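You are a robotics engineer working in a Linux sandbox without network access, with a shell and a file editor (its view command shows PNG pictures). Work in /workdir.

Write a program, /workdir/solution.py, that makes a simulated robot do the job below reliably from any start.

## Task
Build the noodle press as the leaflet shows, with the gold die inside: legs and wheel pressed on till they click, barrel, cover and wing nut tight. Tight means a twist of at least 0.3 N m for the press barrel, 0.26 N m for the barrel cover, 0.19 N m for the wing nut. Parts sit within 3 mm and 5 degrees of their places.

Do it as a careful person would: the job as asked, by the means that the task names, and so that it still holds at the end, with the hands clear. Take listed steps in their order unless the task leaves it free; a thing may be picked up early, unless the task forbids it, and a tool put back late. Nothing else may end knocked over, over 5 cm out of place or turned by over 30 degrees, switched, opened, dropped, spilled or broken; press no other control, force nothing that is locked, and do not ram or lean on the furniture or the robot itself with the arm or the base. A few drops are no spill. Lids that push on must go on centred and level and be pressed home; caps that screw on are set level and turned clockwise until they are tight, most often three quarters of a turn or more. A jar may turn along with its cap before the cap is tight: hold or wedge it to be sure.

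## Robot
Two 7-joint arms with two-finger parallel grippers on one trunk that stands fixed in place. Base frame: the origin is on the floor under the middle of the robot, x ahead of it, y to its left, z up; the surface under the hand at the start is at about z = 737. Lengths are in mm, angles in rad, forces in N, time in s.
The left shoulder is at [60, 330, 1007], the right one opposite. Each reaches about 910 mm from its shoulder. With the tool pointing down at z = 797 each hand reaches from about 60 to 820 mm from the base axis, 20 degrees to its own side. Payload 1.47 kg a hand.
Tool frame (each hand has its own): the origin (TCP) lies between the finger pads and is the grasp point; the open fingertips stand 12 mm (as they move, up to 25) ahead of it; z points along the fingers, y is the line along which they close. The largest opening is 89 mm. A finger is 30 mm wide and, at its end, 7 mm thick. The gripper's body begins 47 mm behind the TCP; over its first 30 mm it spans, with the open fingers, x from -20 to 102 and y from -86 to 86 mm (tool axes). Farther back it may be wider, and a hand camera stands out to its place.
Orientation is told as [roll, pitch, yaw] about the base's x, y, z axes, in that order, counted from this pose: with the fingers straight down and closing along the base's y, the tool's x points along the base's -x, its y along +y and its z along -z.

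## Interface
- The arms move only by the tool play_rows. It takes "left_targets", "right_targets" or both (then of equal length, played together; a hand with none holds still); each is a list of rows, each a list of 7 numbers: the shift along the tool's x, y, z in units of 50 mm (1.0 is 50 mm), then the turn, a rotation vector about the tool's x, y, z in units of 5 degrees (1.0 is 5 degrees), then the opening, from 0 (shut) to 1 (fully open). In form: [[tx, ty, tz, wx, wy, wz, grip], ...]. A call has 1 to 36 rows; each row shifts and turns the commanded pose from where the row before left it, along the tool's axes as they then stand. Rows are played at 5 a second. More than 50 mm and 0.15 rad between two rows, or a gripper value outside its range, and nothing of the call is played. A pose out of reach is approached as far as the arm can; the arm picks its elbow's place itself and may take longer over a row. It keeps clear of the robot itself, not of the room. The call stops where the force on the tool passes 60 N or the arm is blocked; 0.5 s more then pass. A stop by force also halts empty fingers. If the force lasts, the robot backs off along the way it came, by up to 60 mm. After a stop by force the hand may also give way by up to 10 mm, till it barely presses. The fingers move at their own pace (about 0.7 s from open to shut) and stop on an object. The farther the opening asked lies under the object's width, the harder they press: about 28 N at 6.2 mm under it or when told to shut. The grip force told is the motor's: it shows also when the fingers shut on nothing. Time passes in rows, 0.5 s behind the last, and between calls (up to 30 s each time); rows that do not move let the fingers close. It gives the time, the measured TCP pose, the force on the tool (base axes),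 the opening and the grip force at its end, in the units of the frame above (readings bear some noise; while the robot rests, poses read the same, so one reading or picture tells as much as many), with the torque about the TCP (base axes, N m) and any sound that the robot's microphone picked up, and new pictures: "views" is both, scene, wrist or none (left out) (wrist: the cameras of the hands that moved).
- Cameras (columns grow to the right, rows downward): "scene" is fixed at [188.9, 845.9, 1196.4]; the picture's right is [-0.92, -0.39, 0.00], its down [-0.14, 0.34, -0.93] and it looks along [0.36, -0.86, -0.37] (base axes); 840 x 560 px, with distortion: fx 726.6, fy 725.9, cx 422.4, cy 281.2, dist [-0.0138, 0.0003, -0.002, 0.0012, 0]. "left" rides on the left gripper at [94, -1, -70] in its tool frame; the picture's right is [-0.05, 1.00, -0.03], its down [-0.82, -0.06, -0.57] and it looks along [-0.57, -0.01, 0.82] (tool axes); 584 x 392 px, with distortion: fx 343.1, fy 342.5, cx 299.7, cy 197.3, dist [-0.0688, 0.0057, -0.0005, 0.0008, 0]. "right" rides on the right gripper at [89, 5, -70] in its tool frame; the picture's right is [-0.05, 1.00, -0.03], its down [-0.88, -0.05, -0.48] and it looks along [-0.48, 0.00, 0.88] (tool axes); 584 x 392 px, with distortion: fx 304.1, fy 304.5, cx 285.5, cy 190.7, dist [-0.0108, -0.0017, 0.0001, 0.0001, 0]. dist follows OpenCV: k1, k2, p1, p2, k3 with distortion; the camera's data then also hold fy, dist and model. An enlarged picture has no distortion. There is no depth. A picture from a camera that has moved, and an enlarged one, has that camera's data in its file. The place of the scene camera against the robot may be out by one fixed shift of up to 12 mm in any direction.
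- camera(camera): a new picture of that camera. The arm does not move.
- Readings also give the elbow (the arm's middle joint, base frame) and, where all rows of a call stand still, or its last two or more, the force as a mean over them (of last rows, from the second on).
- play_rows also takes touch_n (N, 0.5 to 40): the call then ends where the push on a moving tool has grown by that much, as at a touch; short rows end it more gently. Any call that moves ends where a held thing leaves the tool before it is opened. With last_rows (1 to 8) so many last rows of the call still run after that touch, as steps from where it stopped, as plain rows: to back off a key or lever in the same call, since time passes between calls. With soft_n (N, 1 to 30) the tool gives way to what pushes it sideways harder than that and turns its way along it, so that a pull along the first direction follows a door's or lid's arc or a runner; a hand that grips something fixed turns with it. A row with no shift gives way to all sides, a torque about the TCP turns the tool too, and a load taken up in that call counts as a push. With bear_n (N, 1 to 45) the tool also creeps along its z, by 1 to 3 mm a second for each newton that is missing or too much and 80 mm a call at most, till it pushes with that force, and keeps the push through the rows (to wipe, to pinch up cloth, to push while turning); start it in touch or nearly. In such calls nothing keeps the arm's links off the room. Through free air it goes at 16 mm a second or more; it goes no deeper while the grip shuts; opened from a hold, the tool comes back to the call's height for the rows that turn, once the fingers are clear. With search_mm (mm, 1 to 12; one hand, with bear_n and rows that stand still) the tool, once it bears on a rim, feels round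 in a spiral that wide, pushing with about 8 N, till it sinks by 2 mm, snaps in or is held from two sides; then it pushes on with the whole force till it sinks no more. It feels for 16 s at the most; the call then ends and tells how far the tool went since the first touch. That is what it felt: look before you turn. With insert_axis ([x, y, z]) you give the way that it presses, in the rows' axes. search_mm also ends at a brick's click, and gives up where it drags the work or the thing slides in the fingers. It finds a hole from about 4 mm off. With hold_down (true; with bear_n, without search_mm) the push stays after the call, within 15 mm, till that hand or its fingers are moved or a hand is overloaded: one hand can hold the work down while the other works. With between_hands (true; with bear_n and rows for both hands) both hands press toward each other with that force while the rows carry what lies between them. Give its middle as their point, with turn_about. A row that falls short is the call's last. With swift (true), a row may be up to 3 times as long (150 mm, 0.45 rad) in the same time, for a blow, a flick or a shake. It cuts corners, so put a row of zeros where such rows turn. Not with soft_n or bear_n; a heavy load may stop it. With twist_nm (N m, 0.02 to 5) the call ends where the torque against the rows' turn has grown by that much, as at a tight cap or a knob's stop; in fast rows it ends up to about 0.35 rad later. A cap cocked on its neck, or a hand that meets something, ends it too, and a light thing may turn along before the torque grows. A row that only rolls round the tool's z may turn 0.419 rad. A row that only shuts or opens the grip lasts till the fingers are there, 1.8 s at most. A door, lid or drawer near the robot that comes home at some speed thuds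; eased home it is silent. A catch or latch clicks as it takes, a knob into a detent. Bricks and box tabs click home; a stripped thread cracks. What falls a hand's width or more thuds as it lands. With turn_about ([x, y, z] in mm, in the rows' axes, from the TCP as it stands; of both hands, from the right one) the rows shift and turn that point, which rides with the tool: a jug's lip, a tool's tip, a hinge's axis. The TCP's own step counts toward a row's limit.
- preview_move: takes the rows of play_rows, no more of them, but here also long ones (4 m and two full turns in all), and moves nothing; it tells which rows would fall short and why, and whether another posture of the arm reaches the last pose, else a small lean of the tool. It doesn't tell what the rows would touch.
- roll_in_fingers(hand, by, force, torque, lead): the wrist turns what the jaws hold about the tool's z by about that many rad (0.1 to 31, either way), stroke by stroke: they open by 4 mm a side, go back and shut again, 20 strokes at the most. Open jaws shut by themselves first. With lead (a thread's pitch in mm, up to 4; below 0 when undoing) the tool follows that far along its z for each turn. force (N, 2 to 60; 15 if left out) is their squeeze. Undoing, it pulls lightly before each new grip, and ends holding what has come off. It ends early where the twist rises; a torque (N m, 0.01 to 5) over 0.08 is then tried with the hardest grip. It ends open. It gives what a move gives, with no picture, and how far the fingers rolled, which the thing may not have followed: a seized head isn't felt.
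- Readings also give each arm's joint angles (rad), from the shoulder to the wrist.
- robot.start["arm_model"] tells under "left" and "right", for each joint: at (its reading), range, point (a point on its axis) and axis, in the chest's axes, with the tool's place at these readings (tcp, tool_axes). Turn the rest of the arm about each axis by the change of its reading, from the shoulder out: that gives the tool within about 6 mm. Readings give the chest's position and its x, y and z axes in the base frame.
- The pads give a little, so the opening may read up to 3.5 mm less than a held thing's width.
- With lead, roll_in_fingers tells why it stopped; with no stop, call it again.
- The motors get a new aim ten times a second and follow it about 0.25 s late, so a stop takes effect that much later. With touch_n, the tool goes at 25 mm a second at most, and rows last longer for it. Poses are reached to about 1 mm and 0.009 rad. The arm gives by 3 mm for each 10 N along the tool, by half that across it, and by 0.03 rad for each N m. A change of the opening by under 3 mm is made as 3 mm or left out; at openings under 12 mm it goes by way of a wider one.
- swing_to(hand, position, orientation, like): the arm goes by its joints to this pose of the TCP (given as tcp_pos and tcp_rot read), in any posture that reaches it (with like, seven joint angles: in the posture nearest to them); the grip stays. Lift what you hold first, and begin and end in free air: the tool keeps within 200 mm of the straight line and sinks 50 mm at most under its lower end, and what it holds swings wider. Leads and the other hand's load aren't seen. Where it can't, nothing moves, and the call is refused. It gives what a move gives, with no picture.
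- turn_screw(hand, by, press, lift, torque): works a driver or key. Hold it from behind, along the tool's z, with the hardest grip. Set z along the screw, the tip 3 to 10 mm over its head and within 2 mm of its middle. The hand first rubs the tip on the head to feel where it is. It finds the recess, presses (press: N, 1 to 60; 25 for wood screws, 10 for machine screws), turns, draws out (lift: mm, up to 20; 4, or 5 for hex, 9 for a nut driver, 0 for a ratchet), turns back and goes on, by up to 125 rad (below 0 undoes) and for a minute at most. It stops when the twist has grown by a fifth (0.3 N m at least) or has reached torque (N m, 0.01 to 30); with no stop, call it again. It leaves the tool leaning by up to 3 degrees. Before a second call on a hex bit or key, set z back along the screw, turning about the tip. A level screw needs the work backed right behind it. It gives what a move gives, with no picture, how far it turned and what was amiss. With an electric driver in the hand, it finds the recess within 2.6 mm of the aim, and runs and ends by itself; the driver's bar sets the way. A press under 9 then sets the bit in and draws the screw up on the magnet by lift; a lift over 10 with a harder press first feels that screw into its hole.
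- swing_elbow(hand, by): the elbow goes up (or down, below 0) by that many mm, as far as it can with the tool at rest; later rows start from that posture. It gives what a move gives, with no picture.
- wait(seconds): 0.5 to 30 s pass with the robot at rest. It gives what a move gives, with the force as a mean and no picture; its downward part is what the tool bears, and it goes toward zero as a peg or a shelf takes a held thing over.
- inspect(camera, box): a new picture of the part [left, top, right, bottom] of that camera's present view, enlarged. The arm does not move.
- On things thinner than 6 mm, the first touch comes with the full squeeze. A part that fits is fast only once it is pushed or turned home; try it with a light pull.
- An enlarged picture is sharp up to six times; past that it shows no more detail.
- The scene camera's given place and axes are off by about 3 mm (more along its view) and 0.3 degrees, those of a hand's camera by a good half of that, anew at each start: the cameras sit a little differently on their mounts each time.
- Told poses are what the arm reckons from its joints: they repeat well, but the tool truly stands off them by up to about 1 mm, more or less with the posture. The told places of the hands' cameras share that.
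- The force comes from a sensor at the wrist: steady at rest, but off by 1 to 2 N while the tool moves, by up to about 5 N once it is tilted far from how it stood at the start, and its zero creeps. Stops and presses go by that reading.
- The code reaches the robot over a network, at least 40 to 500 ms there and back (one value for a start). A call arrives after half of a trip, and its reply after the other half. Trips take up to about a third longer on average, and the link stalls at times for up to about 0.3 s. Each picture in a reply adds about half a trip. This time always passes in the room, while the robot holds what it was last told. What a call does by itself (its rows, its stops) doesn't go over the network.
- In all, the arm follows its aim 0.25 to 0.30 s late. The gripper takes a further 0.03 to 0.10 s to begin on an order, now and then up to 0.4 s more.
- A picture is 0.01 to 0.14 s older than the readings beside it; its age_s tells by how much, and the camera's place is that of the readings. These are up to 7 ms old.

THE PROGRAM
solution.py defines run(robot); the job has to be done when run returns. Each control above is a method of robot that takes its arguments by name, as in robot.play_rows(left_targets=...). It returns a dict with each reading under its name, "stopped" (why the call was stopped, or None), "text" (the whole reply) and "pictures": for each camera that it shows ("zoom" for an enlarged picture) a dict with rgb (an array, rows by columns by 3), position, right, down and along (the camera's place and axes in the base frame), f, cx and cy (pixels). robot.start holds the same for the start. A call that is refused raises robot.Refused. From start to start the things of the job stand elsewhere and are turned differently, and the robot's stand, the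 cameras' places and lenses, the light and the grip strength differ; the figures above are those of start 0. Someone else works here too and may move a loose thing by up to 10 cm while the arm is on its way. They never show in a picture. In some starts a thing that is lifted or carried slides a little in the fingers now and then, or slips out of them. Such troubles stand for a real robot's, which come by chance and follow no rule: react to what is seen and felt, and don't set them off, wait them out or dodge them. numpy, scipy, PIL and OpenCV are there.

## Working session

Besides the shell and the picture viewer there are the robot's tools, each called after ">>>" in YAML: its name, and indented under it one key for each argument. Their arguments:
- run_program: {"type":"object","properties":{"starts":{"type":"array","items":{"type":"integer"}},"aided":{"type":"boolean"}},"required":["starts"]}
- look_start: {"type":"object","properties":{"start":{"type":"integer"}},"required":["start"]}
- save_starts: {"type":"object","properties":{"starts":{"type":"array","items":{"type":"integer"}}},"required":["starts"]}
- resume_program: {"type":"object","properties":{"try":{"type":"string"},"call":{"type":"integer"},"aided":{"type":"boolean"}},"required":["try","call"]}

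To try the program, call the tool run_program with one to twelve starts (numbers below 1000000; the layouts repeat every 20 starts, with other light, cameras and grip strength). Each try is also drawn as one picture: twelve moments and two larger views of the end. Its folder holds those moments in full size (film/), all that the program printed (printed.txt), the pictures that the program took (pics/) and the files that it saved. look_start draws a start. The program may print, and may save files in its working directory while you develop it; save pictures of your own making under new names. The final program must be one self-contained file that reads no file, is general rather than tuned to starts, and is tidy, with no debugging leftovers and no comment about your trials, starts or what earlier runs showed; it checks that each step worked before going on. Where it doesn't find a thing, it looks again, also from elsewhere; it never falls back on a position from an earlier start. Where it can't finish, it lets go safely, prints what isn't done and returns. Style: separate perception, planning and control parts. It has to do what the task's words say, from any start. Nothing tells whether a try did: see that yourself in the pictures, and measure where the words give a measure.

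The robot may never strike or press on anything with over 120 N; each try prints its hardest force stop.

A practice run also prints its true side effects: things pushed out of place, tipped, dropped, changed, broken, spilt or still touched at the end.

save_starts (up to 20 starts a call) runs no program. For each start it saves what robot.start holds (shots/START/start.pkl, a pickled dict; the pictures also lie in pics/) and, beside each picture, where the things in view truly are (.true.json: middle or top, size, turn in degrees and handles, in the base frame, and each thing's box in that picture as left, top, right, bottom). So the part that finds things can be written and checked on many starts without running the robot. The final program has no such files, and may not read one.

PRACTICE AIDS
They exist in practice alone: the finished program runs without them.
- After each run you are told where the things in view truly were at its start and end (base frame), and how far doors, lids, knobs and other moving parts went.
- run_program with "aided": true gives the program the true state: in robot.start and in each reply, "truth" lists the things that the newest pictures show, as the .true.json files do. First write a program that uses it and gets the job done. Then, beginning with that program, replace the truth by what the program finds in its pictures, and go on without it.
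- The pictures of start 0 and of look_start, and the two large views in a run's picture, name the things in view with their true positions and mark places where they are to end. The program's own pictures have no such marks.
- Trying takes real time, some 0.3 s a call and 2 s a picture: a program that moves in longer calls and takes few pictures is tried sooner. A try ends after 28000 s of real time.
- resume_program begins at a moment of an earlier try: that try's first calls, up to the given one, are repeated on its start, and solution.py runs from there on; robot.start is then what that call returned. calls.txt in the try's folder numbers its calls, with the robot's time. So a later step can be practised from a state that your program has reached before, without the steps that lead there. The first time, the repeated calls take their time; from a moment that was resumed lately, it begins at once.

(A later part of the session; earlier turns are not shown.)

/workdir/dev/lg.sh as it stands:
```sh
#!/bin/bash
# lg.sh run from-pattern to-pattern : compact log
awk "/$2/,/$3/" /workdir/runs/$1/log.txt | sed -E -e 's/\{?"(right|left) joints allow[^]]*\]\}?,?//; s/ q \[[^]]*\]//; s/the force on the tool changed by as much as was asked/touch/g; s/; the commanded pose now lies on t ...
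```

>>> run_program:
  starts: [21,37,47,46]
  aided: true

```text
start 21: the program ran to its end; ended at 1176 s after 668 calls; force stops 0; side effects: none; picture: runs/021_start21/film.png
truly, at the start (base frame, mm): catch bowl middle [744.0, 137.0, 752.0], turned 135.0 degrees; collar plate middle [607.0, -33.0, 761.0], turned -131.0 degrees; gold noodle die middle [445.0, -400.0, 753.0], turned -94.0 degrees; sealing ring middle [561.0, 115.0, 751.0], turned -94.0 degrees; press piston middle [621.0, -480.0, 801.0], turned -97.0 degrees; washer middle [527.0, -428.0, 749.0], turned 77.0 degrees; white noodle die middle [459.0, -323.0, 753.0], turned -158.0 degrees; black noodle die middle [441.0, -469.0, 753.0], turned -94.0 degrees; press leg middle [453.0, 52.0, 778.0], turned -96.0 degrees; press leg middle [471.0, 9.0, 781.0], turned 113.0 degrees; press leg middle [448.0, -26.0, 778.0], turned 115.0 degrees; press leg middle [465.0, -84.0, 781.0], turned 130.0 degrees; press barrel middle [626.0, -400.0, 781.0], turned -124.0 degrees; barrel cover middle [682.0, -582.0, 748.0], turned 95.0 degrees; hand wheel middle [514.0, -557.0, 751.0], turned -36.0 degrees; wing nut middle [557.0, -365.0, 748.0], turned 14.0 degrees
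truly, at the end (base frame, mm): catch bowl middle [591.0, -198.0, 770.0], turned 75.0 degrees; collar plate middle [590.0, -199.0, 819.0], turned -95.0 degrees; gold noodle die middle [591.0, -199.0, 830.0], turned -73.0 degrees; sealing ring middle [591.0, -200.0, 832.0], turned -165.0 degrees; press piston middle [589.0, -199.0, 896.0], turned -66.0 degrees; washer middle [589.0, -200.0, 941.0], turned 51.0 degrees; white noodle die middle [550.0, -283.0, 759.0], turned 179.0 degrees; black noodle die middle [616.0, -290.0, 759.0], turned -71.0 degrees; press leg middle [542.0, -239.0, 781.0], turned -163.0 degrees; press leg middle [550.0, -150.0, 781.0], turned 97.0 degrees; press leg middle [639.0, -158.0, 781.0], turned 106.0 degrees; press leg middle [631.0, -247.0, 781.0], turned 30.0 degrees; press barrel middle [590.0, -199.0, 858.0], turned 56.0 degrees; barrel cover middle [590.0, -199.0, 900.0], turned -73.0 degrees; hand wheel middle [589.0, -199.0, 929.0], turned -6.0 degrees; wing nut middle [589.0, -199.0, 952.0], turned -149.0 degrees
clock 1176.3 real 4076 calls 668 tight [0.76, 0.5, 0.41] ['relay wing nut']

start 37: the program ran to its end; ended at 1395 s after 719 calls; force stops 0; side effects: none; picture: runs/021_start37/film.png
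truly, at the start (base frame, mm): catch bowl middle [622.0, 323.0, 759.0], turned 84.0 degrees; collar plate middle [554.0, 211.0, 763.0], turned -49.0 degrees; gold noodle die middle [404.0, -216.0, 755.0], turned -88.0 degrees; sealing ring middle [476.0, 332.0, 753.0], turned -88.0 degrees; press piston middle [634.0, -258.0, 804.0], turned 0.0 degrees; washer middle [493.0, -238.0, 750.0], turned 108.0 degrees; white noodle die middle [402.0, -143.0, 755.0], turned -88.0 degrees; black noodle die middle [399.0, -281.0, 755.0], turned 58.0 degrees; press leg middle [390.0, 261.0, 784.0], turned 125.0 degrees; press leg middle [392.0, 213.0, 784.0], turned 129.0 degrees; press leg middle [393.0, 164.0, 784.0], turned -138.0 degrees; press leg middle [370.0, 101.0, 781.0], turned -61.0 degrees; press barrel middle [359.0, -38.0, 766.0], turned 39.0 degrees; barrel cover middle [616.0, -318.0, 754.0], turned 90.0 degrees; hand wheel middle [485.0, -352.0, 752.0], turned -28.0 degrees; wing nut middle [633.0, -64.0, 749.0], turned -108.0 degrees
truly, at the end (base frame, mm): catch bowl middle [534.0, 7.0, 772.0], turned 33.0 degrees; collar plate middle [534.0, 7.0, 823.0], turned -89.0 degrees; sealing ring middle [535.0, 8.0, 837.0], turned -177.0 degrees; press piston middle [533.0, 8.0, 904.0], turned -7.0 degrees; washer middle [533.0, 8.0, 951.0], turned 138.0 degrees; white noodle die middle [502.0, -87.0, 761.0], turned -60.0 degrees; black noodle die middle [571.0, -84.0, 761.0], turned 62.0 degrees; press leg middle [489.0, -41.0, 784.0], turned 100.0 degrees; press leg middle [486.0, 53.0, 784.0], turned 46.0 degrees; press leg middle [580.0, 55.0, 784.0], turned -170.0 degrees; press leg middle [582.0, -38.0, 784.0], turned -137.0 degrees; press barrel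 middle [534.0, 7.0, 864.0], turned -68.0 degrees; barrel cover middle [534.0, 7.0, 908.0], turned -114.0 degrees; hand wheel middle [533.0, 8.0, 939.0], turned 10.0 degrees; wing nut middle [533.0, 8.0, 963.0], turned -88.0 degrees
clock 1394.8 real 4287 calls 719 tight [0.69, 0.58, 0.27] ['relay wing nut']

start 47: the program ran to its end; ended at 1463 s after 817 calls; force stops 0; side effects: none; picture: runs/021_start47/film.png
truly, at the start (base frame, mm): catch bowl middle [572.0, 352.0, 767.0], turned 168.0 degrees; collar plate middle [526.0, 208.0, 771.0], turned 102.0 degrees; gold noodle die middle [427.0, -216.0, 763.0], turned -83.0 degrees; sealing ring middle [451.0, 339.0, 761.0], turned -83.0 degrees; press piston middle [647.0, -238.0, 813.0], turned -72.0 degrees; washer middle [518.0, -230.0, 758.0], turned 98.0 degrees; white noodle die middle [419.0, -143.0, 763.0], turned -83.0 degrees; black noodle die middle [436.0, -289.0, 763.0], turned -83.0 degrees; press leg middle [371.0, 260.0, 792.0], turned 52.0 degrees; press leg middle [377.0, 212.0, 792.0], turned -45.0 degrees; press leg middle [353.0, 164.0, 789.0], turned 115.0 degrees; press leg middle [364.0, 114.0, 789.0], turned -119.0 degrees; press barrel middle [624.0, -177.0, 792.0], turned -15.0 degrees; barrel cover middle [640.0, -345.0, 762.0], turned -114.0 degrees; hand wheel middle [511.0, -316.0, 760.0], turned -9.0 degrees; wing nut middle [391.0, 35.0, 757.0], turned -80.0 degrees
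truly, at the end (base frame, mm): catch bowl middle [539.0, 19.0, 780.0], turned 115.0 degrees; collar plate middle [539.0, 19.0, 832.0], turned 96.0 degrees; sealing ring middle [539.0, 19.0, 845.0], turned -75.0 degrees; press piston middle [540.0, 19.0, 913.0], turned -46.0 degrees; washer middle [540.0, 20.0, 960.0], turned 55.0 degrees; white noodle die middle [514.0, -79.0, 769.0], turned -31.0 degrees; black noodle die middle [584.0, -71.0, 769.0], turned -72.0 degrees; press leg middle [497.0, -34.0, 792.0], turned 22.0 degrees; press leg middle [487.0, 60.0, 792.0], turned -123.0 degrees; press leg middle [591.0, -23.0, 792.0], turned 8.0 degrees; press leg middle [580.0, 70.0, 792.0], turned -97.0 degrees; press barrel middle [539.0, 19.0, 873.0], turned 87.0 degrees; barrel cover middle [539.0, 19.0, 917.0], turned 34.0 degrees; hand wheel middle [540.0, 19.0, 948.0], turned 17.0 degrees; wing nut middle [540.0, 19.0, 972.0], turned 122.0 degrees
clock 1462.7 real 5205 calls 817 tight [0.56, 0.44, 0.4, 0.23, 0.46, 0.22] ['relay wing nut', "wing nut@686: it doesn't sit as it should", "wing nut@746: it doesn't sit as it should", "wing nut@778: it doesn't sit as it should"]

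start 46: the program ran to its end; ended at 1336 s after 689 calls; force stops 0; side effects: none; picture: runs/021_start46/film.png
truly, at the start (base frame, mm): catch bowl middle [739.0, 215.0, 773.0], turned -80.0 degrees; collar plate middle [610.0, 21.0, 779.0], turned -70.0 degrees; gold noodle die middle [454.0, -345.0, 771.0], turned -94.0 degrees; sealing ring middle [573.0, 168.0, 769.0], turned -94.0 degrees; press piston middle [611.0, -400.0, 819.0], turned -18.0 degrees; washer middle [536.0, -374.0, 767.0], turned -93.0 degrees; white noodle die middle [459.0, -276.0, 771.0], turned -94.0 degrees; black noodle die middle [451.0, -426.0, 771.0], turned 8.0 degrees; press leg middle [485.0, 109.0, 799.0], turned -94.0 degrees; press leg middle [482.0, 63.0, 799.0], turned -171.0 degrees; press leg middle [479.0, 16.0, 799.0], turned -78.0 degrees; press leg middle [476.0, -30.0, 799.0], turned -131.0 degrees; press barrel middle [631.0, -314.0, 799.0], turned -15.0 degrees; barrel cover middle [635.0, -508.0, 770.0], turned -39.0 degrees; hand wheel middle [522.0, -456.0, 768.0], turned -115.0 degrees; wing nut middle [577.0, -302.0, 765.0], turned -68.0 degrees
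truly, at the end (base frame, mm): catch bowl middle [600.0, -145.0, 788.0], turned 145.0 degrees; collar plate middle [600.0, -145.0, 837.0], turned -95.0 degrees; sealing ring middle [601.0, -145.0, 850.0], turned 31.0 degrees; press piston middle [600.0, -145.0, 913.0], turned 10.0 degrees; washer middle [600.0, -144.0, 959.0], turned -134.0 degrees; press leg middle [647.0, -104.0, 799.0], turned -130.0 degrees; press leg middle [558.0, -98.0, 799.0], turned 115.0 degrees; press leg middle [552.0, -186.0, 799.0], turned -129.0 degrees; press leg middle [641.0, -193.0, 799.0], turned 133.0 degrees; press barrel middle [600.0, -145.0, 876.0], turned 62.0 degrees; barrel cover middle [600.0, -145.0, 917.0], turned 79.0 degrees; hand wheel middle [600.0, -145.0, 947.0], turned -71.0 degrees; wing nut middle [600.0, -145.0, 970.0], turned 45.0 degrees
clock 1336.0 real 4467 calls 689 tight [0.63, 0.76, 0.36] ['cover@391: it slipped out of the fingers', 'relay wing nut']
```

```bash
cd /workdir; dev/lg.sh 021_start47 '== wing nut mount' 'zzz' | grep -v "^  \.\|stroke" | cut -c1-130 | uniq -c | tail -52; cat dev/tq.sh; for r in runs/02[01]*; do echo $r $(grep -o "'heard': [^}]*" $r/log.txt | cut -c10-60| sort | uniq -c); done
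```

```text
      1  plan left cost 19.5 lean 100 x 8 bite 2.0 arc 0
      1  track 578 nut 0.86 [605.6 -182.1 754.5] t118.7 err[1.6 0.9 -1.5] T119 moved [1.2 -0.3 -1.1]
      1  track 585 nut 0.80 [538.0 19.5 1020.5] t0.8 err[0.0 0.5 -2.5] T1 moved [-0.5 -0.2 -0.2]
      1  track 586 wheel 0.83 [538.6 18.5 947.3] t0.0 err[0.6 0.5 -0.7] T0 moved [1.0 -0.1 0.0]
      1  insert to [526.4 2.4 970.1]
      1  inserted True off [0.1 0.3 -1.1]
      1  track 592 wheel 0.79 [538.8 19.0 947.1] t0.0 err[0.8 0.0 -0.9] T0 moved [0.2 0.6 -0.2]
      1  track 593 nut 0.78 [538.6 18.6 977.0] t0.8 err[0.6 -0.4 -1.0] T0 moved [-0.2 -0.4 0.8]
      1  seated True [-0.2 -0.4 -0.1]
      1 == wing nut tighten call 593 clock 1051.6 real 2858
      1  track 597 wheel 0.77 [537.8 19.9 947.7] t0.1 err[-0.2 0.9 -0.3] T0 moved [-1.1 0.9 0.6]
      1  track 602 nut 0.78 [539.1 18.9 977.2] t0.8 err[-0.9 -0.1 -0.8] T0 moved [0.4 0.3 0.2]
      5  screw False 0.00
      1  screw False 0.01
      1  screw False 0.00
      1  screw False 0.01
      1  screw False 0.00
      1  screw False 0.10
      1  screw True 0.40
      1  track 685 wheel 0.76 [539.1 19.9 946.9] t0.1 err[-0.9 0.9 -1.1] T0 moved [1.4 -0.0 -0.8]
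      1  track 686 nut 0.27 [539.1 21.7 967.7] t1.4 err[-0.9 2.7 -4.3] T0 moved [-0.0 1.8 -3.0]
      1 !! SETBACK it doesn't sit as it should
      1  follow [689, 691] 0.65 [0.0 0.0 0.0]
      1  recognise [694, 696] wing nut 0.73 [539.5 19.4 971.5] t0.7 err[-0.5 0.4 -0.5] T0 guess [539.1 21.7 967.7] None
      1  seated True [0.4 -0.5 -5.5]
      1 == wing nut tighten call 696 clock 1266.4 real 4364
      1  track 699 wheel 0.75 [538.8 20.3 948.0] t0.1 err[-1.2 1.3 0.0] T0 moved [-0.3 0.4 1.1]
      1  track 704 nut 0.76 [539.4 19.4 971.3] t0.7 err[-0.6 0.4 -0.7] T0 moved [-0.2 -0.0 -0.2]
      1  screw True 0.23
      1  track 745 wheel 0.78 [538.9 20.2 947.2] t0.1 err[-1.1 0.2 -0.8] T0 moved [0.1 -0.1 -0.8]
      1  track 746 nut 0.34 [539.2 20.1 971.1] t0.9 err[-0.8 0.1 -0.9] T0 moved [0.3 -0.1 0.2]
      1 !! SETBACK it doesn't sit as it should
      1  follow [749, 751] 0.65 [0.0 0.0 0.0]
      1  recognise [754, 756] wing nut 0.76 [539.0 19.9 971.0] t0.6 err[-1.0 -0.1 -1.0] T0 guess [539.2 20.1 971.1] None
      1  seated True [0.1 -0.3 -6.2]
      1 == wing nut tighten call 756 clock 1352.5 real 4788
      1  track 759 wheel 0.77 [539.0 20.4 948.1] t0.0 err[-1.0 0.4 0.1] T0 moved [0.1 0.2 0.9]
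      1  track 764 nut 0.76 [539.3 20.0 971.4] t0.7 err[0.3 0.0 -0.6] T0 moved [0.3 0.2 0.4]
      1  screw True 0.46
      1  track 777 wheel 0.78 [539.5 20.4 947.1] t0.0 err[-0.5 0.4 -0.9] T0 moved [0.5 0.0 -1.0]
      1  track 778 nut 0.30 [539.8 19.9 971.5] t0.6 err[-0.2 -0.1 -0.5] T0 moved [0.2 -0.5 0.6]
      1 !! SETBACK it doesn't sit as it should
      1  follow [781, 783] 0.65 [0.0 0.0 0.0]
      1  recognise [786, 788] wing nut 0.73 [539.8 20.1 971.2] t0.2 err[-0.2 0.1 -0.8] T0 guess [539.8 19.9 971.5] None
      1  seated True [0.2 -0.4 -6.0]
      1 == wing nut tighten call 788 clock 1415.8 real 5007
      1  track 791 wheel 0.75 [539.2 20.6 948.8] t0.0 err[-0.8 0.6 0.8] T0 moved [-0.4 0.1 1.7]
      1  track 796 nut 0.76 [539.0 19.2 971.2] t0.5 err[0.0 0.2 -0.8] T0 moved [-0.7 -0.9 0.0]
      1  screw True 0.22
      1  track 814 wheel 0.86 [539.0 19.3 947.0] t0.0 err[-1.0 0.3 -1.0] T0 moved [-0.2 -1.3 -1.8]
      1  track 815 nut 0.45 [539.6 19.5 971.8] t1.4 err[-0.4 0.5 -0.2] T0 moved [0.6 0.2 1.0]
      1  seated True [0.6 0.2 -5.2]
#!/bin/bash
# tq.sh run from to : z torques
dev/lg.sh $1 "$2" "$3" | awk '/screw/{print " |"} /^  \./{match($0,/T \[[^]]*\]/); split(substr($0,RSTART+3,RLENGTH-4),a," "); printf "%s%s ",a[3],($0~/twist_nm/)?(($0~/ST|stopped/)?"S":"R"):""}'; echo
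runs/020_start20 5 'snap'
runs/020_start21
runs/020_start39 5 'snap'
runs/020_start64 5 'snap'
runs/021_start21 5 'snap'
runs/021_start37 5 'snap'
runs/021_start46 5 'snap'
runs/021_start47 5 'snap'
```

```bash
cd /workdir; wc -l src/*.py; cat src/50*.py
```

```text
  299 src/00_head.py
  142 src/10_kit.py
  182 src/20_fit.py
   51 src/22_camera.py
  162 src/24_search.py
  174 src/26_scene.py
  427 src/30_plan.py
  222 src/40_control.py
  404 src/50_job.py
 2063 total


# ======================================================================================
# The job
# ======================================================================================

TOLD_SURFACE = 737.0
ATTEMPTS = 8
MOST_STROKES = 24


class Lookout:
    """Moves the cameras about to find the parts, and keeps the scene up to date."""

    def __init__(self, hands, planner):
        self.hands, self.planner = hands, planner
        self.uncalibrated = set(HANDS)

    @property
    def scene(self):
        return self.planner.scene

    def calibrate(self, arm):
        if arm.hand in self.uncalibrated:
            views = [arm.look(arm.tool([(3, 47 * side, 0)]), 30) for side in (1, -1)]
            if arm.camera.calibrate(views, arm.tool, arm.opening):
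                self.uncalibrated.remove(arm.hand)

    def overview(self, centre, tiles):
        """Views of the whole board, from its front and from behind."""
        views = []
        for hand, from_behind in itertools.product(HANDS, (False, True)):
            arm = self.hands.use(hand)
            self.hands.raise_to(arm, self.planner.station(hand, arm.camera.mount, centre, from_behind))
            arm.set_opening(FULL_OPENING)
            self.calibrate(arm)
            views += arm.scan(tiles)
        return views

    def survey(self):
        """Finds the base and the parts."""
        base = find_base([view for arm in self.hands.arms.values() for view in arm.scan(1)], TOLD_SURFACE)
        ahead = np.mean([arm.tool.p for arm in self.hands.arms.values()], 0) * (1, 1, 0) + (150, 0, TOLD_SURFACE)
        base = base or find_base(self.overview(Pose(ahead, turn(-np.pi / 2 * Z)), 1), TOLD_SURFACE)
        if base is None:
            raise Setback("the press's base is nowhere to be seen")
        views = self.overview(base.pose, 3)
        self.planner.scene = Scene(fit_base(fit_base(base, views, 3), views, 1))
        self.seek(list(STEPS), views, Scene.CLEAR)
        self.gauge()

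    def gauge(self):
        """Touches the base: its height then tells the size of the kit."""
        grasp = self.planner.over(self.scene.base.pose.p, 0)
        arm = self.hands.travel(grasp.hand, grasp.pick.backed(100))
        view = arm.look(self.scene.base.corners, 8)
        base = track([self.scene.base], view, freedom(3, 0, 0.02), self.scene.others("base"))
        arm.asked = 0
        arm.move([grasp.pick.shifted(base.pose.p - self.scene.base.pose.p).backed(9)], stride=18, rest=1)
        if arm.push(-18 * Z, 3, stride=1):
            sight = base.middle - view.camera.p
            growth = (arm.tool(Z * fingertip(0)) - base.pose.p)[2] / (base.pose.p - view.camera.p)[2]
            base = moved(base, np.r_[growth * sight, 0, 0, 0, growth])
        arm.move([arm.tool.backed(40)])
        self.planner.scene = self.scene.regauged(base)

    def circle(self, name, thing, distance):
        """Brings the nearer hand to two places from which it sees the thing, and yields its arm at each."""
        arm, eyes = self.hands.use(self.planner.nearest_hand(thing.middle)), []
        arm.asked = FULL_OPENING
        for _ in range(2):
            pose = self.planner.viewpoint(arm.hand, arm.camera.mount, arm.joints, name, thing, distance, eyes)
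            self.hands.travel(arm.hand, pose)
            eyes.append(pose(arm.camera.mount.p))
            yield arm

    def examine(self, name, guess):
        """Looks closely at a guessed part; enters it into the scene if it is there, and else strikes it out."""
        self.scene.things[name] = guess
        views = [arm.look(guess.corners, 25) for arm in self.circle(name, guess, 175 + 1.2 * guess.extent)]
        thing = self.scene.recognise(name, guess, views)
        del self.scene.things[name]
        if thing:
            self.scene.things[name] = self.scene.above_ground(thing)
        return bool(thing)

    def seek(self, names, views, enough=Scene.CERTAIN):
        """Searches the views for these parts, and has a closer look at what is doubtful."""
        examined = []
        for name, thing in self.scene.identify(names, views, enough):
            alike = [other for other in examined if other.shape is thing.shape]
            if name not in self.scene.things and len(alike) < 4 and all(apart(thing, other) for other in alike):
                examined.append(thing)
                self.examine(name, thing)

    def locate(self, name):
        """Finds a part as it lies now: where it last was, or else near there, at its seat, or anywhere."""
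        def found(views):
            self.seek([name], views)
            return name in self.scene.things and self.examine(name, self.scene.things[name])

        last = self.scene.things.get(name)
        if last and self.examine(name, last):
            return
        if last and found([view for arm in self.circle(name, last, 330) for view in arm.scan(3)]):
            return
        if not (self.examine(name, self.scene.seat(STEPS[name])) or found(self.overview(self.scene.board.pose, 3))):
            raise Setback("it is nowhere to be seen")

    def locate_press(self):
        base = self.scene.base
        self.scene.follow_press([arm.look(base.corners, 70) for arm in self.circle("base", base, 380)])

    def recheck(self, arm, name):
        """Has a last look at a part from where the arm is; gives how far it is from where it was thought to be."""
        known = self.scene.things[name]
        seen = track([known], arm.look(known.corners, 10), loose(known, 2, 0.01), self.scene.others(name))
        if seen.score < 0.4 or norm(seen.middle - known.middle) > 8:
            raise Setback("it is no longer where it was")
        self.scene.things[name] = seen
        return seen.middle - known.middle

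    def seat(self, arm, step, cover):
        """A part's seat as the arm's camera sees it past the cover or, if it is hidden, as it was last seen."""
        things, shift = self.scene.things, np.zeros(3)
        centre = self.scene.seat(step).pose.p
        for name, spread, reach in zip(step.on, (1.5, (0.7, 0.7, 0.3)), (5, 2)):
            known = things[name].shifted(shift)
            view = arm.look(known.corners[norm((known.corners - centre)[:, :2], axis=1) < 85], 6)
            others = [cover, *(things[key] for key in things if key not in (name, step.name))]
            seen = track([known], view, freedom(spread, 0, 0.01 * bool(known.shape.period)), others, reach)
            if seen.score < 0.35 and exposure(known, view, others) < 0.15:
                continue
            if seen.score < 0.35:
                raise Setback(f"the {name} is not where it was")
            shift, things[name] = seen.middle - things[name].middle, seen
        return self.scene.seat(step)

    def load(self, arm):
        """The thing that the arm holds, as its camera sees it."""
        held = arm.held
        seen = track_held(held, arm.look(np.vstack([held.corners, held.corners - 15 * Z]), 6), arm.tool, arm.opening)
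        if seen.score < 0.4:
            raise Setback("it isn't in the fingers as it should be")
        arm.hold(seen)
        return seen


class Assembly:
    """Takes the leaflet's steps one after the other."""
    AWKWARD = 20.0

    def __init__(self, robot):
        self.link, self.planner = Link(robot), Planner(robot.start)
        self.hands = Hands(self.link, self.planner)
        self.lookout = Lookout(self.hands, self.planner)
        self.taken_at, self.failed, self.clicks_before = None, [], 0

    @property
    def scene(self):
        return self.planner.scene

    @property
    def clicked(self):
        return self.link.clicks > self.clicks_before

    def build(self):
        left = list(STEPS.values())
        try:
            self.lookout.survey()
            while left:
                self.persist(left[0])
                self.scene.mounted.append(left.pop(0).name)
        except Setback as setback:
            print(f"Stopped at the {left[0].name}: {setback}. Not done: {', '.join(step.name for step in left)}.")
        for hand in HANDS:
            with contextlib.suppress(Setback):
                self.hands.park(hand)

    def persist(self, step):
        """Tries a step a few times. After a setback the hands are emptied, and the press is looked at anew."""
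        self.failed, self.clicks_before = [], self.link.clicks
        for attempt in range(1, ATTEMPTS + 1):
            try:
                if attempt > 1:
                    self.lookout.locate_press()
                return self.mount(step)
            except Setback:
                for arm in self.hands.arms.values():
                    self.empty(arm, step.name)
                if attempt == ATTEMPTS:
                    raise

    def empty(self, arm, name):
        """Puts back what a hand may still carry and lets go; what it has lost is taken to lie under it."""
        for _ in range(3):
            if arm.load and arm.opening > 2.5:
                with contextlib.suppress(Setback):
                    self.lay_down(arm, name, self.taken_at)
        if arm.load:
            self.scene.things[name] = self.scene.fallen(arm.held)
            arm.load = None
        if arm.gripping:
            with contextlib.suppress(Setback):
                arm.release()
                arm.withdraw()

    def mount(self, step):
        """Brings a part to its seat unless it is there, and makes it fast."""
        self.lookout.locate(step.name)
        if not self.scene.is_seated(step):
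            grasp = self.choose_grasp(step)
            arm = self.take(step.name, grasp)
            self.place(arm, step, grasp)
            self.check(arm, step)
        if step.clicks and not self.clicked:
            self.tamp(step)
        if step.clicks and not self.clicked:
            self.tug(step)
        if step.twist:
            self.tighten(step)

    def choose_grasp(self, step):
        """The grasp for a part; one that lies awkwardly is first laid somewhere better."""
        grasp = self.planner.transfer(step, self.failed)
        if grasp.cost < self.AWKWARD:
            return grasp
        relay = self.planner.relay(step.name, self.failed)
        if relay.cost < grasp.cost:
            self.lay_down(self.take(step.name, relay), step.name, relay.place)
            self.lookout.locate(step.name)
        if needs_tipping(self.scene.things[step.name]):
            self.tip(step.name)
        return self.planner.transfer(step, self.failed)

    def poke(self, name, grasp, way=-Z):
        """Brings the fingertips down along the way until they bear on a part."""
        arm = self.hands.travel(grasp.hand, grasp.pick.backed(STANDOFF))
        top = grasp.pick.shifted(self.lookout.recheck(arm, name))
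        arm.set_opening(grasp.width)
        arm.move([top.shifted(-10 * way)], stride=8, rest=1)
        arm.tare()
        arm.push(18 * way, 2, stride=1)
        return arm

    def tip(self, name):
        """Rolls the lying nut over onto both wings, and lets go gently so that it doesn't rock back."""
        nut = self.scene.things[name]
        arm = self.poke(name, *self.planner.tipping(nut))
        arm.move([arm.tool.shifted(4 * Z)], stride=0.6)
        arm.withdraw()
        self.scene.things[name] = tipped(nut)
        self.lookout.locate(name)

    def reach_for(self, name, grasp):
        """Brings the open fingers round a part; where they have to graze the ground, they feel for it."""
        if grasp.hand is None:
            raise Setback("no hand can get at it")
        arm = self.hands.use(grasp.hand)
        arm.asked = grasp.opening
        self.hands.travel(arm.hand, grasp.pick.backed(STANDOFF))
        pick = grasp.pick.shifted(self.lookout.recheck(arm, name))
        tips = grasp.pick(Hull(grasp.opening, grasp.width).points[0])
        grazing = (tips[:, 2] - self.scene.ground(tips)).min() < GRIPS[STEPS[name].shape].graze
        pick = pick.shifted(3 * grazing * Z)
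        arm.move([pick.backed(STANDOFF - 10)], stride=8)
        if arm.play([pick], stride=5, touch_n=6) and pick.local(arm.tool.p)[2] < -2.5:
            arm.move([pick.backed(STANDOFF)], stride=12)
            raise Setback("something is in the fingers' way")
        if grazing:
            arm.push(-8 * Z, 2, stride=1)
        return arm

    def take(self, name, grasp):
        self.failed += [grasp.pick] if grasp.hand else []
        arm = self.reach_for(name, grasp)
        arm.grip(grasp.width, GRIPS[STEPS[name].shape].squeeze)
        self.taken_at, thing = arm.tool, self.scene.things.pop(name)
        arm.hold(thing.shifted(-arm.tool.local(thing.middle)[1] * arm.tool.R[:, 1]))
        arm.move([arm.tool.shifted(22 * Z)], stride=6)
        self.failed.pop()
        self.clicks_before = self.link.clicks
        return arm

    def let_go(self, arm, name):
        self.scene.things[name] = arm.held
        arm.release()
        arm.withdraw()

    def lay_down(self, arm, name, pose):
        self.hands.travel(arm.hand, pose.shifted(HOVER * Z))
        arm.tare()
        arm.push(-(HOVER + 2) * Z, 3, stride=2.5)
        self.let_go(arm, name)

    def place(self, arm, step, grasp):
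        """Carries the load to its seat, lines it up by sight, sets it in and lets go."""
        hover = (step.entry * self.scene.base.scale + HOVER) * Z
        self.hands.travel(arm.hand, grasp.place.shifted(hover))
        for reach in (2.5, 2.5, 4):
            held = self.lookout.load(arm)
            pose = lined_up(arm.tool, held, self.lookout.seat(arm, step, held))
            if self.insert(arm, step, pose, reach):
                return self.let_go(arm, step.name)
            arm.relax()
            arm.move([arm.tool.shifted((pose.p + hover - arm.tool.p) * Z)], stride=8, rest=2)
        self.failed.append(grasp.pick)
        raise Setback("it doesn't go into its seat")

    def insert(self, arm, step, pose, reach):
        """Lowers the load until the tool is at the pose, feeling for the way in; tells whether it got there."""
        def gap():
            return arm.tool(arm.load.pose.p)[2] - pose(arm.load.pose.p)[2]

        entry = step.entry * arm.load.scale + 3
        arm.move([pose.shifted(min(entry + 15, gap()) * Z)], stride=10)
        arm.move([pose.shifted(entry * Z)], stride=8, rest=1)
        arm.tare()
        arm.push(-(gap() + 10) * Z, 3)
        if gap() > step.slack:
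            arm.push(-(gap() + 10) * Z, 4)
        if gap() > step.slack:
            arm.feel_for_hole(reach)
        if gap() > step.slack:
            arm.push(-(gap() + 10) * Z, 4)
        if gap() > step.slack and not self.clicked:
            return False
        if step.clicks and not self.clicked:
            arm.press(28, 5)
        return True

    def check(self, arm, step):
        """Makes sure by sight that a part sits in its seat."""
        placed = self.scene.things[step.name]
        seat, upright = self.lookout.seat(arm, step, placed), placed.upright()
        sunk = np.clip(seat.pose.p[2] - upright.pose.p[2], 0, step.travel * placed.scale)
        guesses = [upright.shifted(seat.pose.p - upright.pose.p - sunk * Z), placed]
        seen = track(guesses, arm.look(placed.corners, 10), loose(placed, 1.5, 0.03), self.scene.others(step.name))
        self.scene.things[step.name] = seen
        if seen.score < 0.4 or not self.scene.is_seated(step):
            raise Setback("it doesn't sit as it should")
        self.scene.things[step.name] = seen.upright()

    def tamp(self, step):
        """Presses a part home from above with the fingertips."""
        thing = self.scene.things[step.name]
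        grasp = self.planner.over(thing.point(thing.shape.height * Z), 13 if thing.shape is WHEEL else 0)
        arm = self.poke(step.name, grasp)
        arm.press(49, 6)
        arm.withdraw()

    def tug(self, step):
        """Tries with a light pull whether a part is fast."""
        grasp = self.planner.stroke(step.name, HANDS)
        arm = self.reach_for(step.name, grasp)
        arm.grip(grasp.width, FULL_OPENING)
        fast = arm.push(12 * Z, 3, stride=1)
        arm.push(-20 * Z, 4)
        arm.press(28, 5)
        arm.release()
        arm.withdraw()
        if not (fast or self.clicked):
            raise Setback("it doesn't click home")

    def tighten(self, step):
        """Screws a part down, while the other hand holds what would turn along, and checks that it has gone down."""
        turning, bracing = self.planner.team(step)
        if bracing:
            helper = self.reach_for(step.brace, bracing)
            helper.grip(bracing.width, FULL_OPENING)
            helper.relax()
        arm = self.reach_for(step.name, turning)
        tight = self.wind(arm, step, turning)
        arm.withdraw()
        if bracing:
            helper.release()
            helper.withdraw()
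        self.check(arm, step)
        if not (tight and self.scene.is_screwed_down(step)):
            raise Setback("it doesn't screw down tight")

    def wind(self, arm, step, grasp):
        """Turns a part stroke by stroke; tells whether it came tight."""
        for _ in range(MOST_STROKES):
            arm.grip(grasp.width, FULL_OPENING)
            thing, start = self.scene.things[step.name], arm.tool
            tight = arm.screw(thing.middle, grasp.arc, step.twist)
            spin = turn(Z * heading((arm.tool.R @ start.R.T)[:, 0]))
            pose = thing.pose.turned(spin, thing.middle).shifted((arm.tool.p - start.p) * Z)
            self.scene.things[step.name] = thing.at(pose)
            arm.release()
            if tight:
                return True
            grasp = self.planner.stroke(step.name, [arm.hand])
            if grasp.hand is None:
                break
            way_back = self.planner.arms[arm.hand].sweep(arm.tool, arm.joints, grasp.pick)
            arm.move(way_back[::-2][::-1], roll=0.3, swift=True)
            arm.move([grasp.pick], rest=1)
        return False


def run(robot):
    Assembly(robot).build()
```

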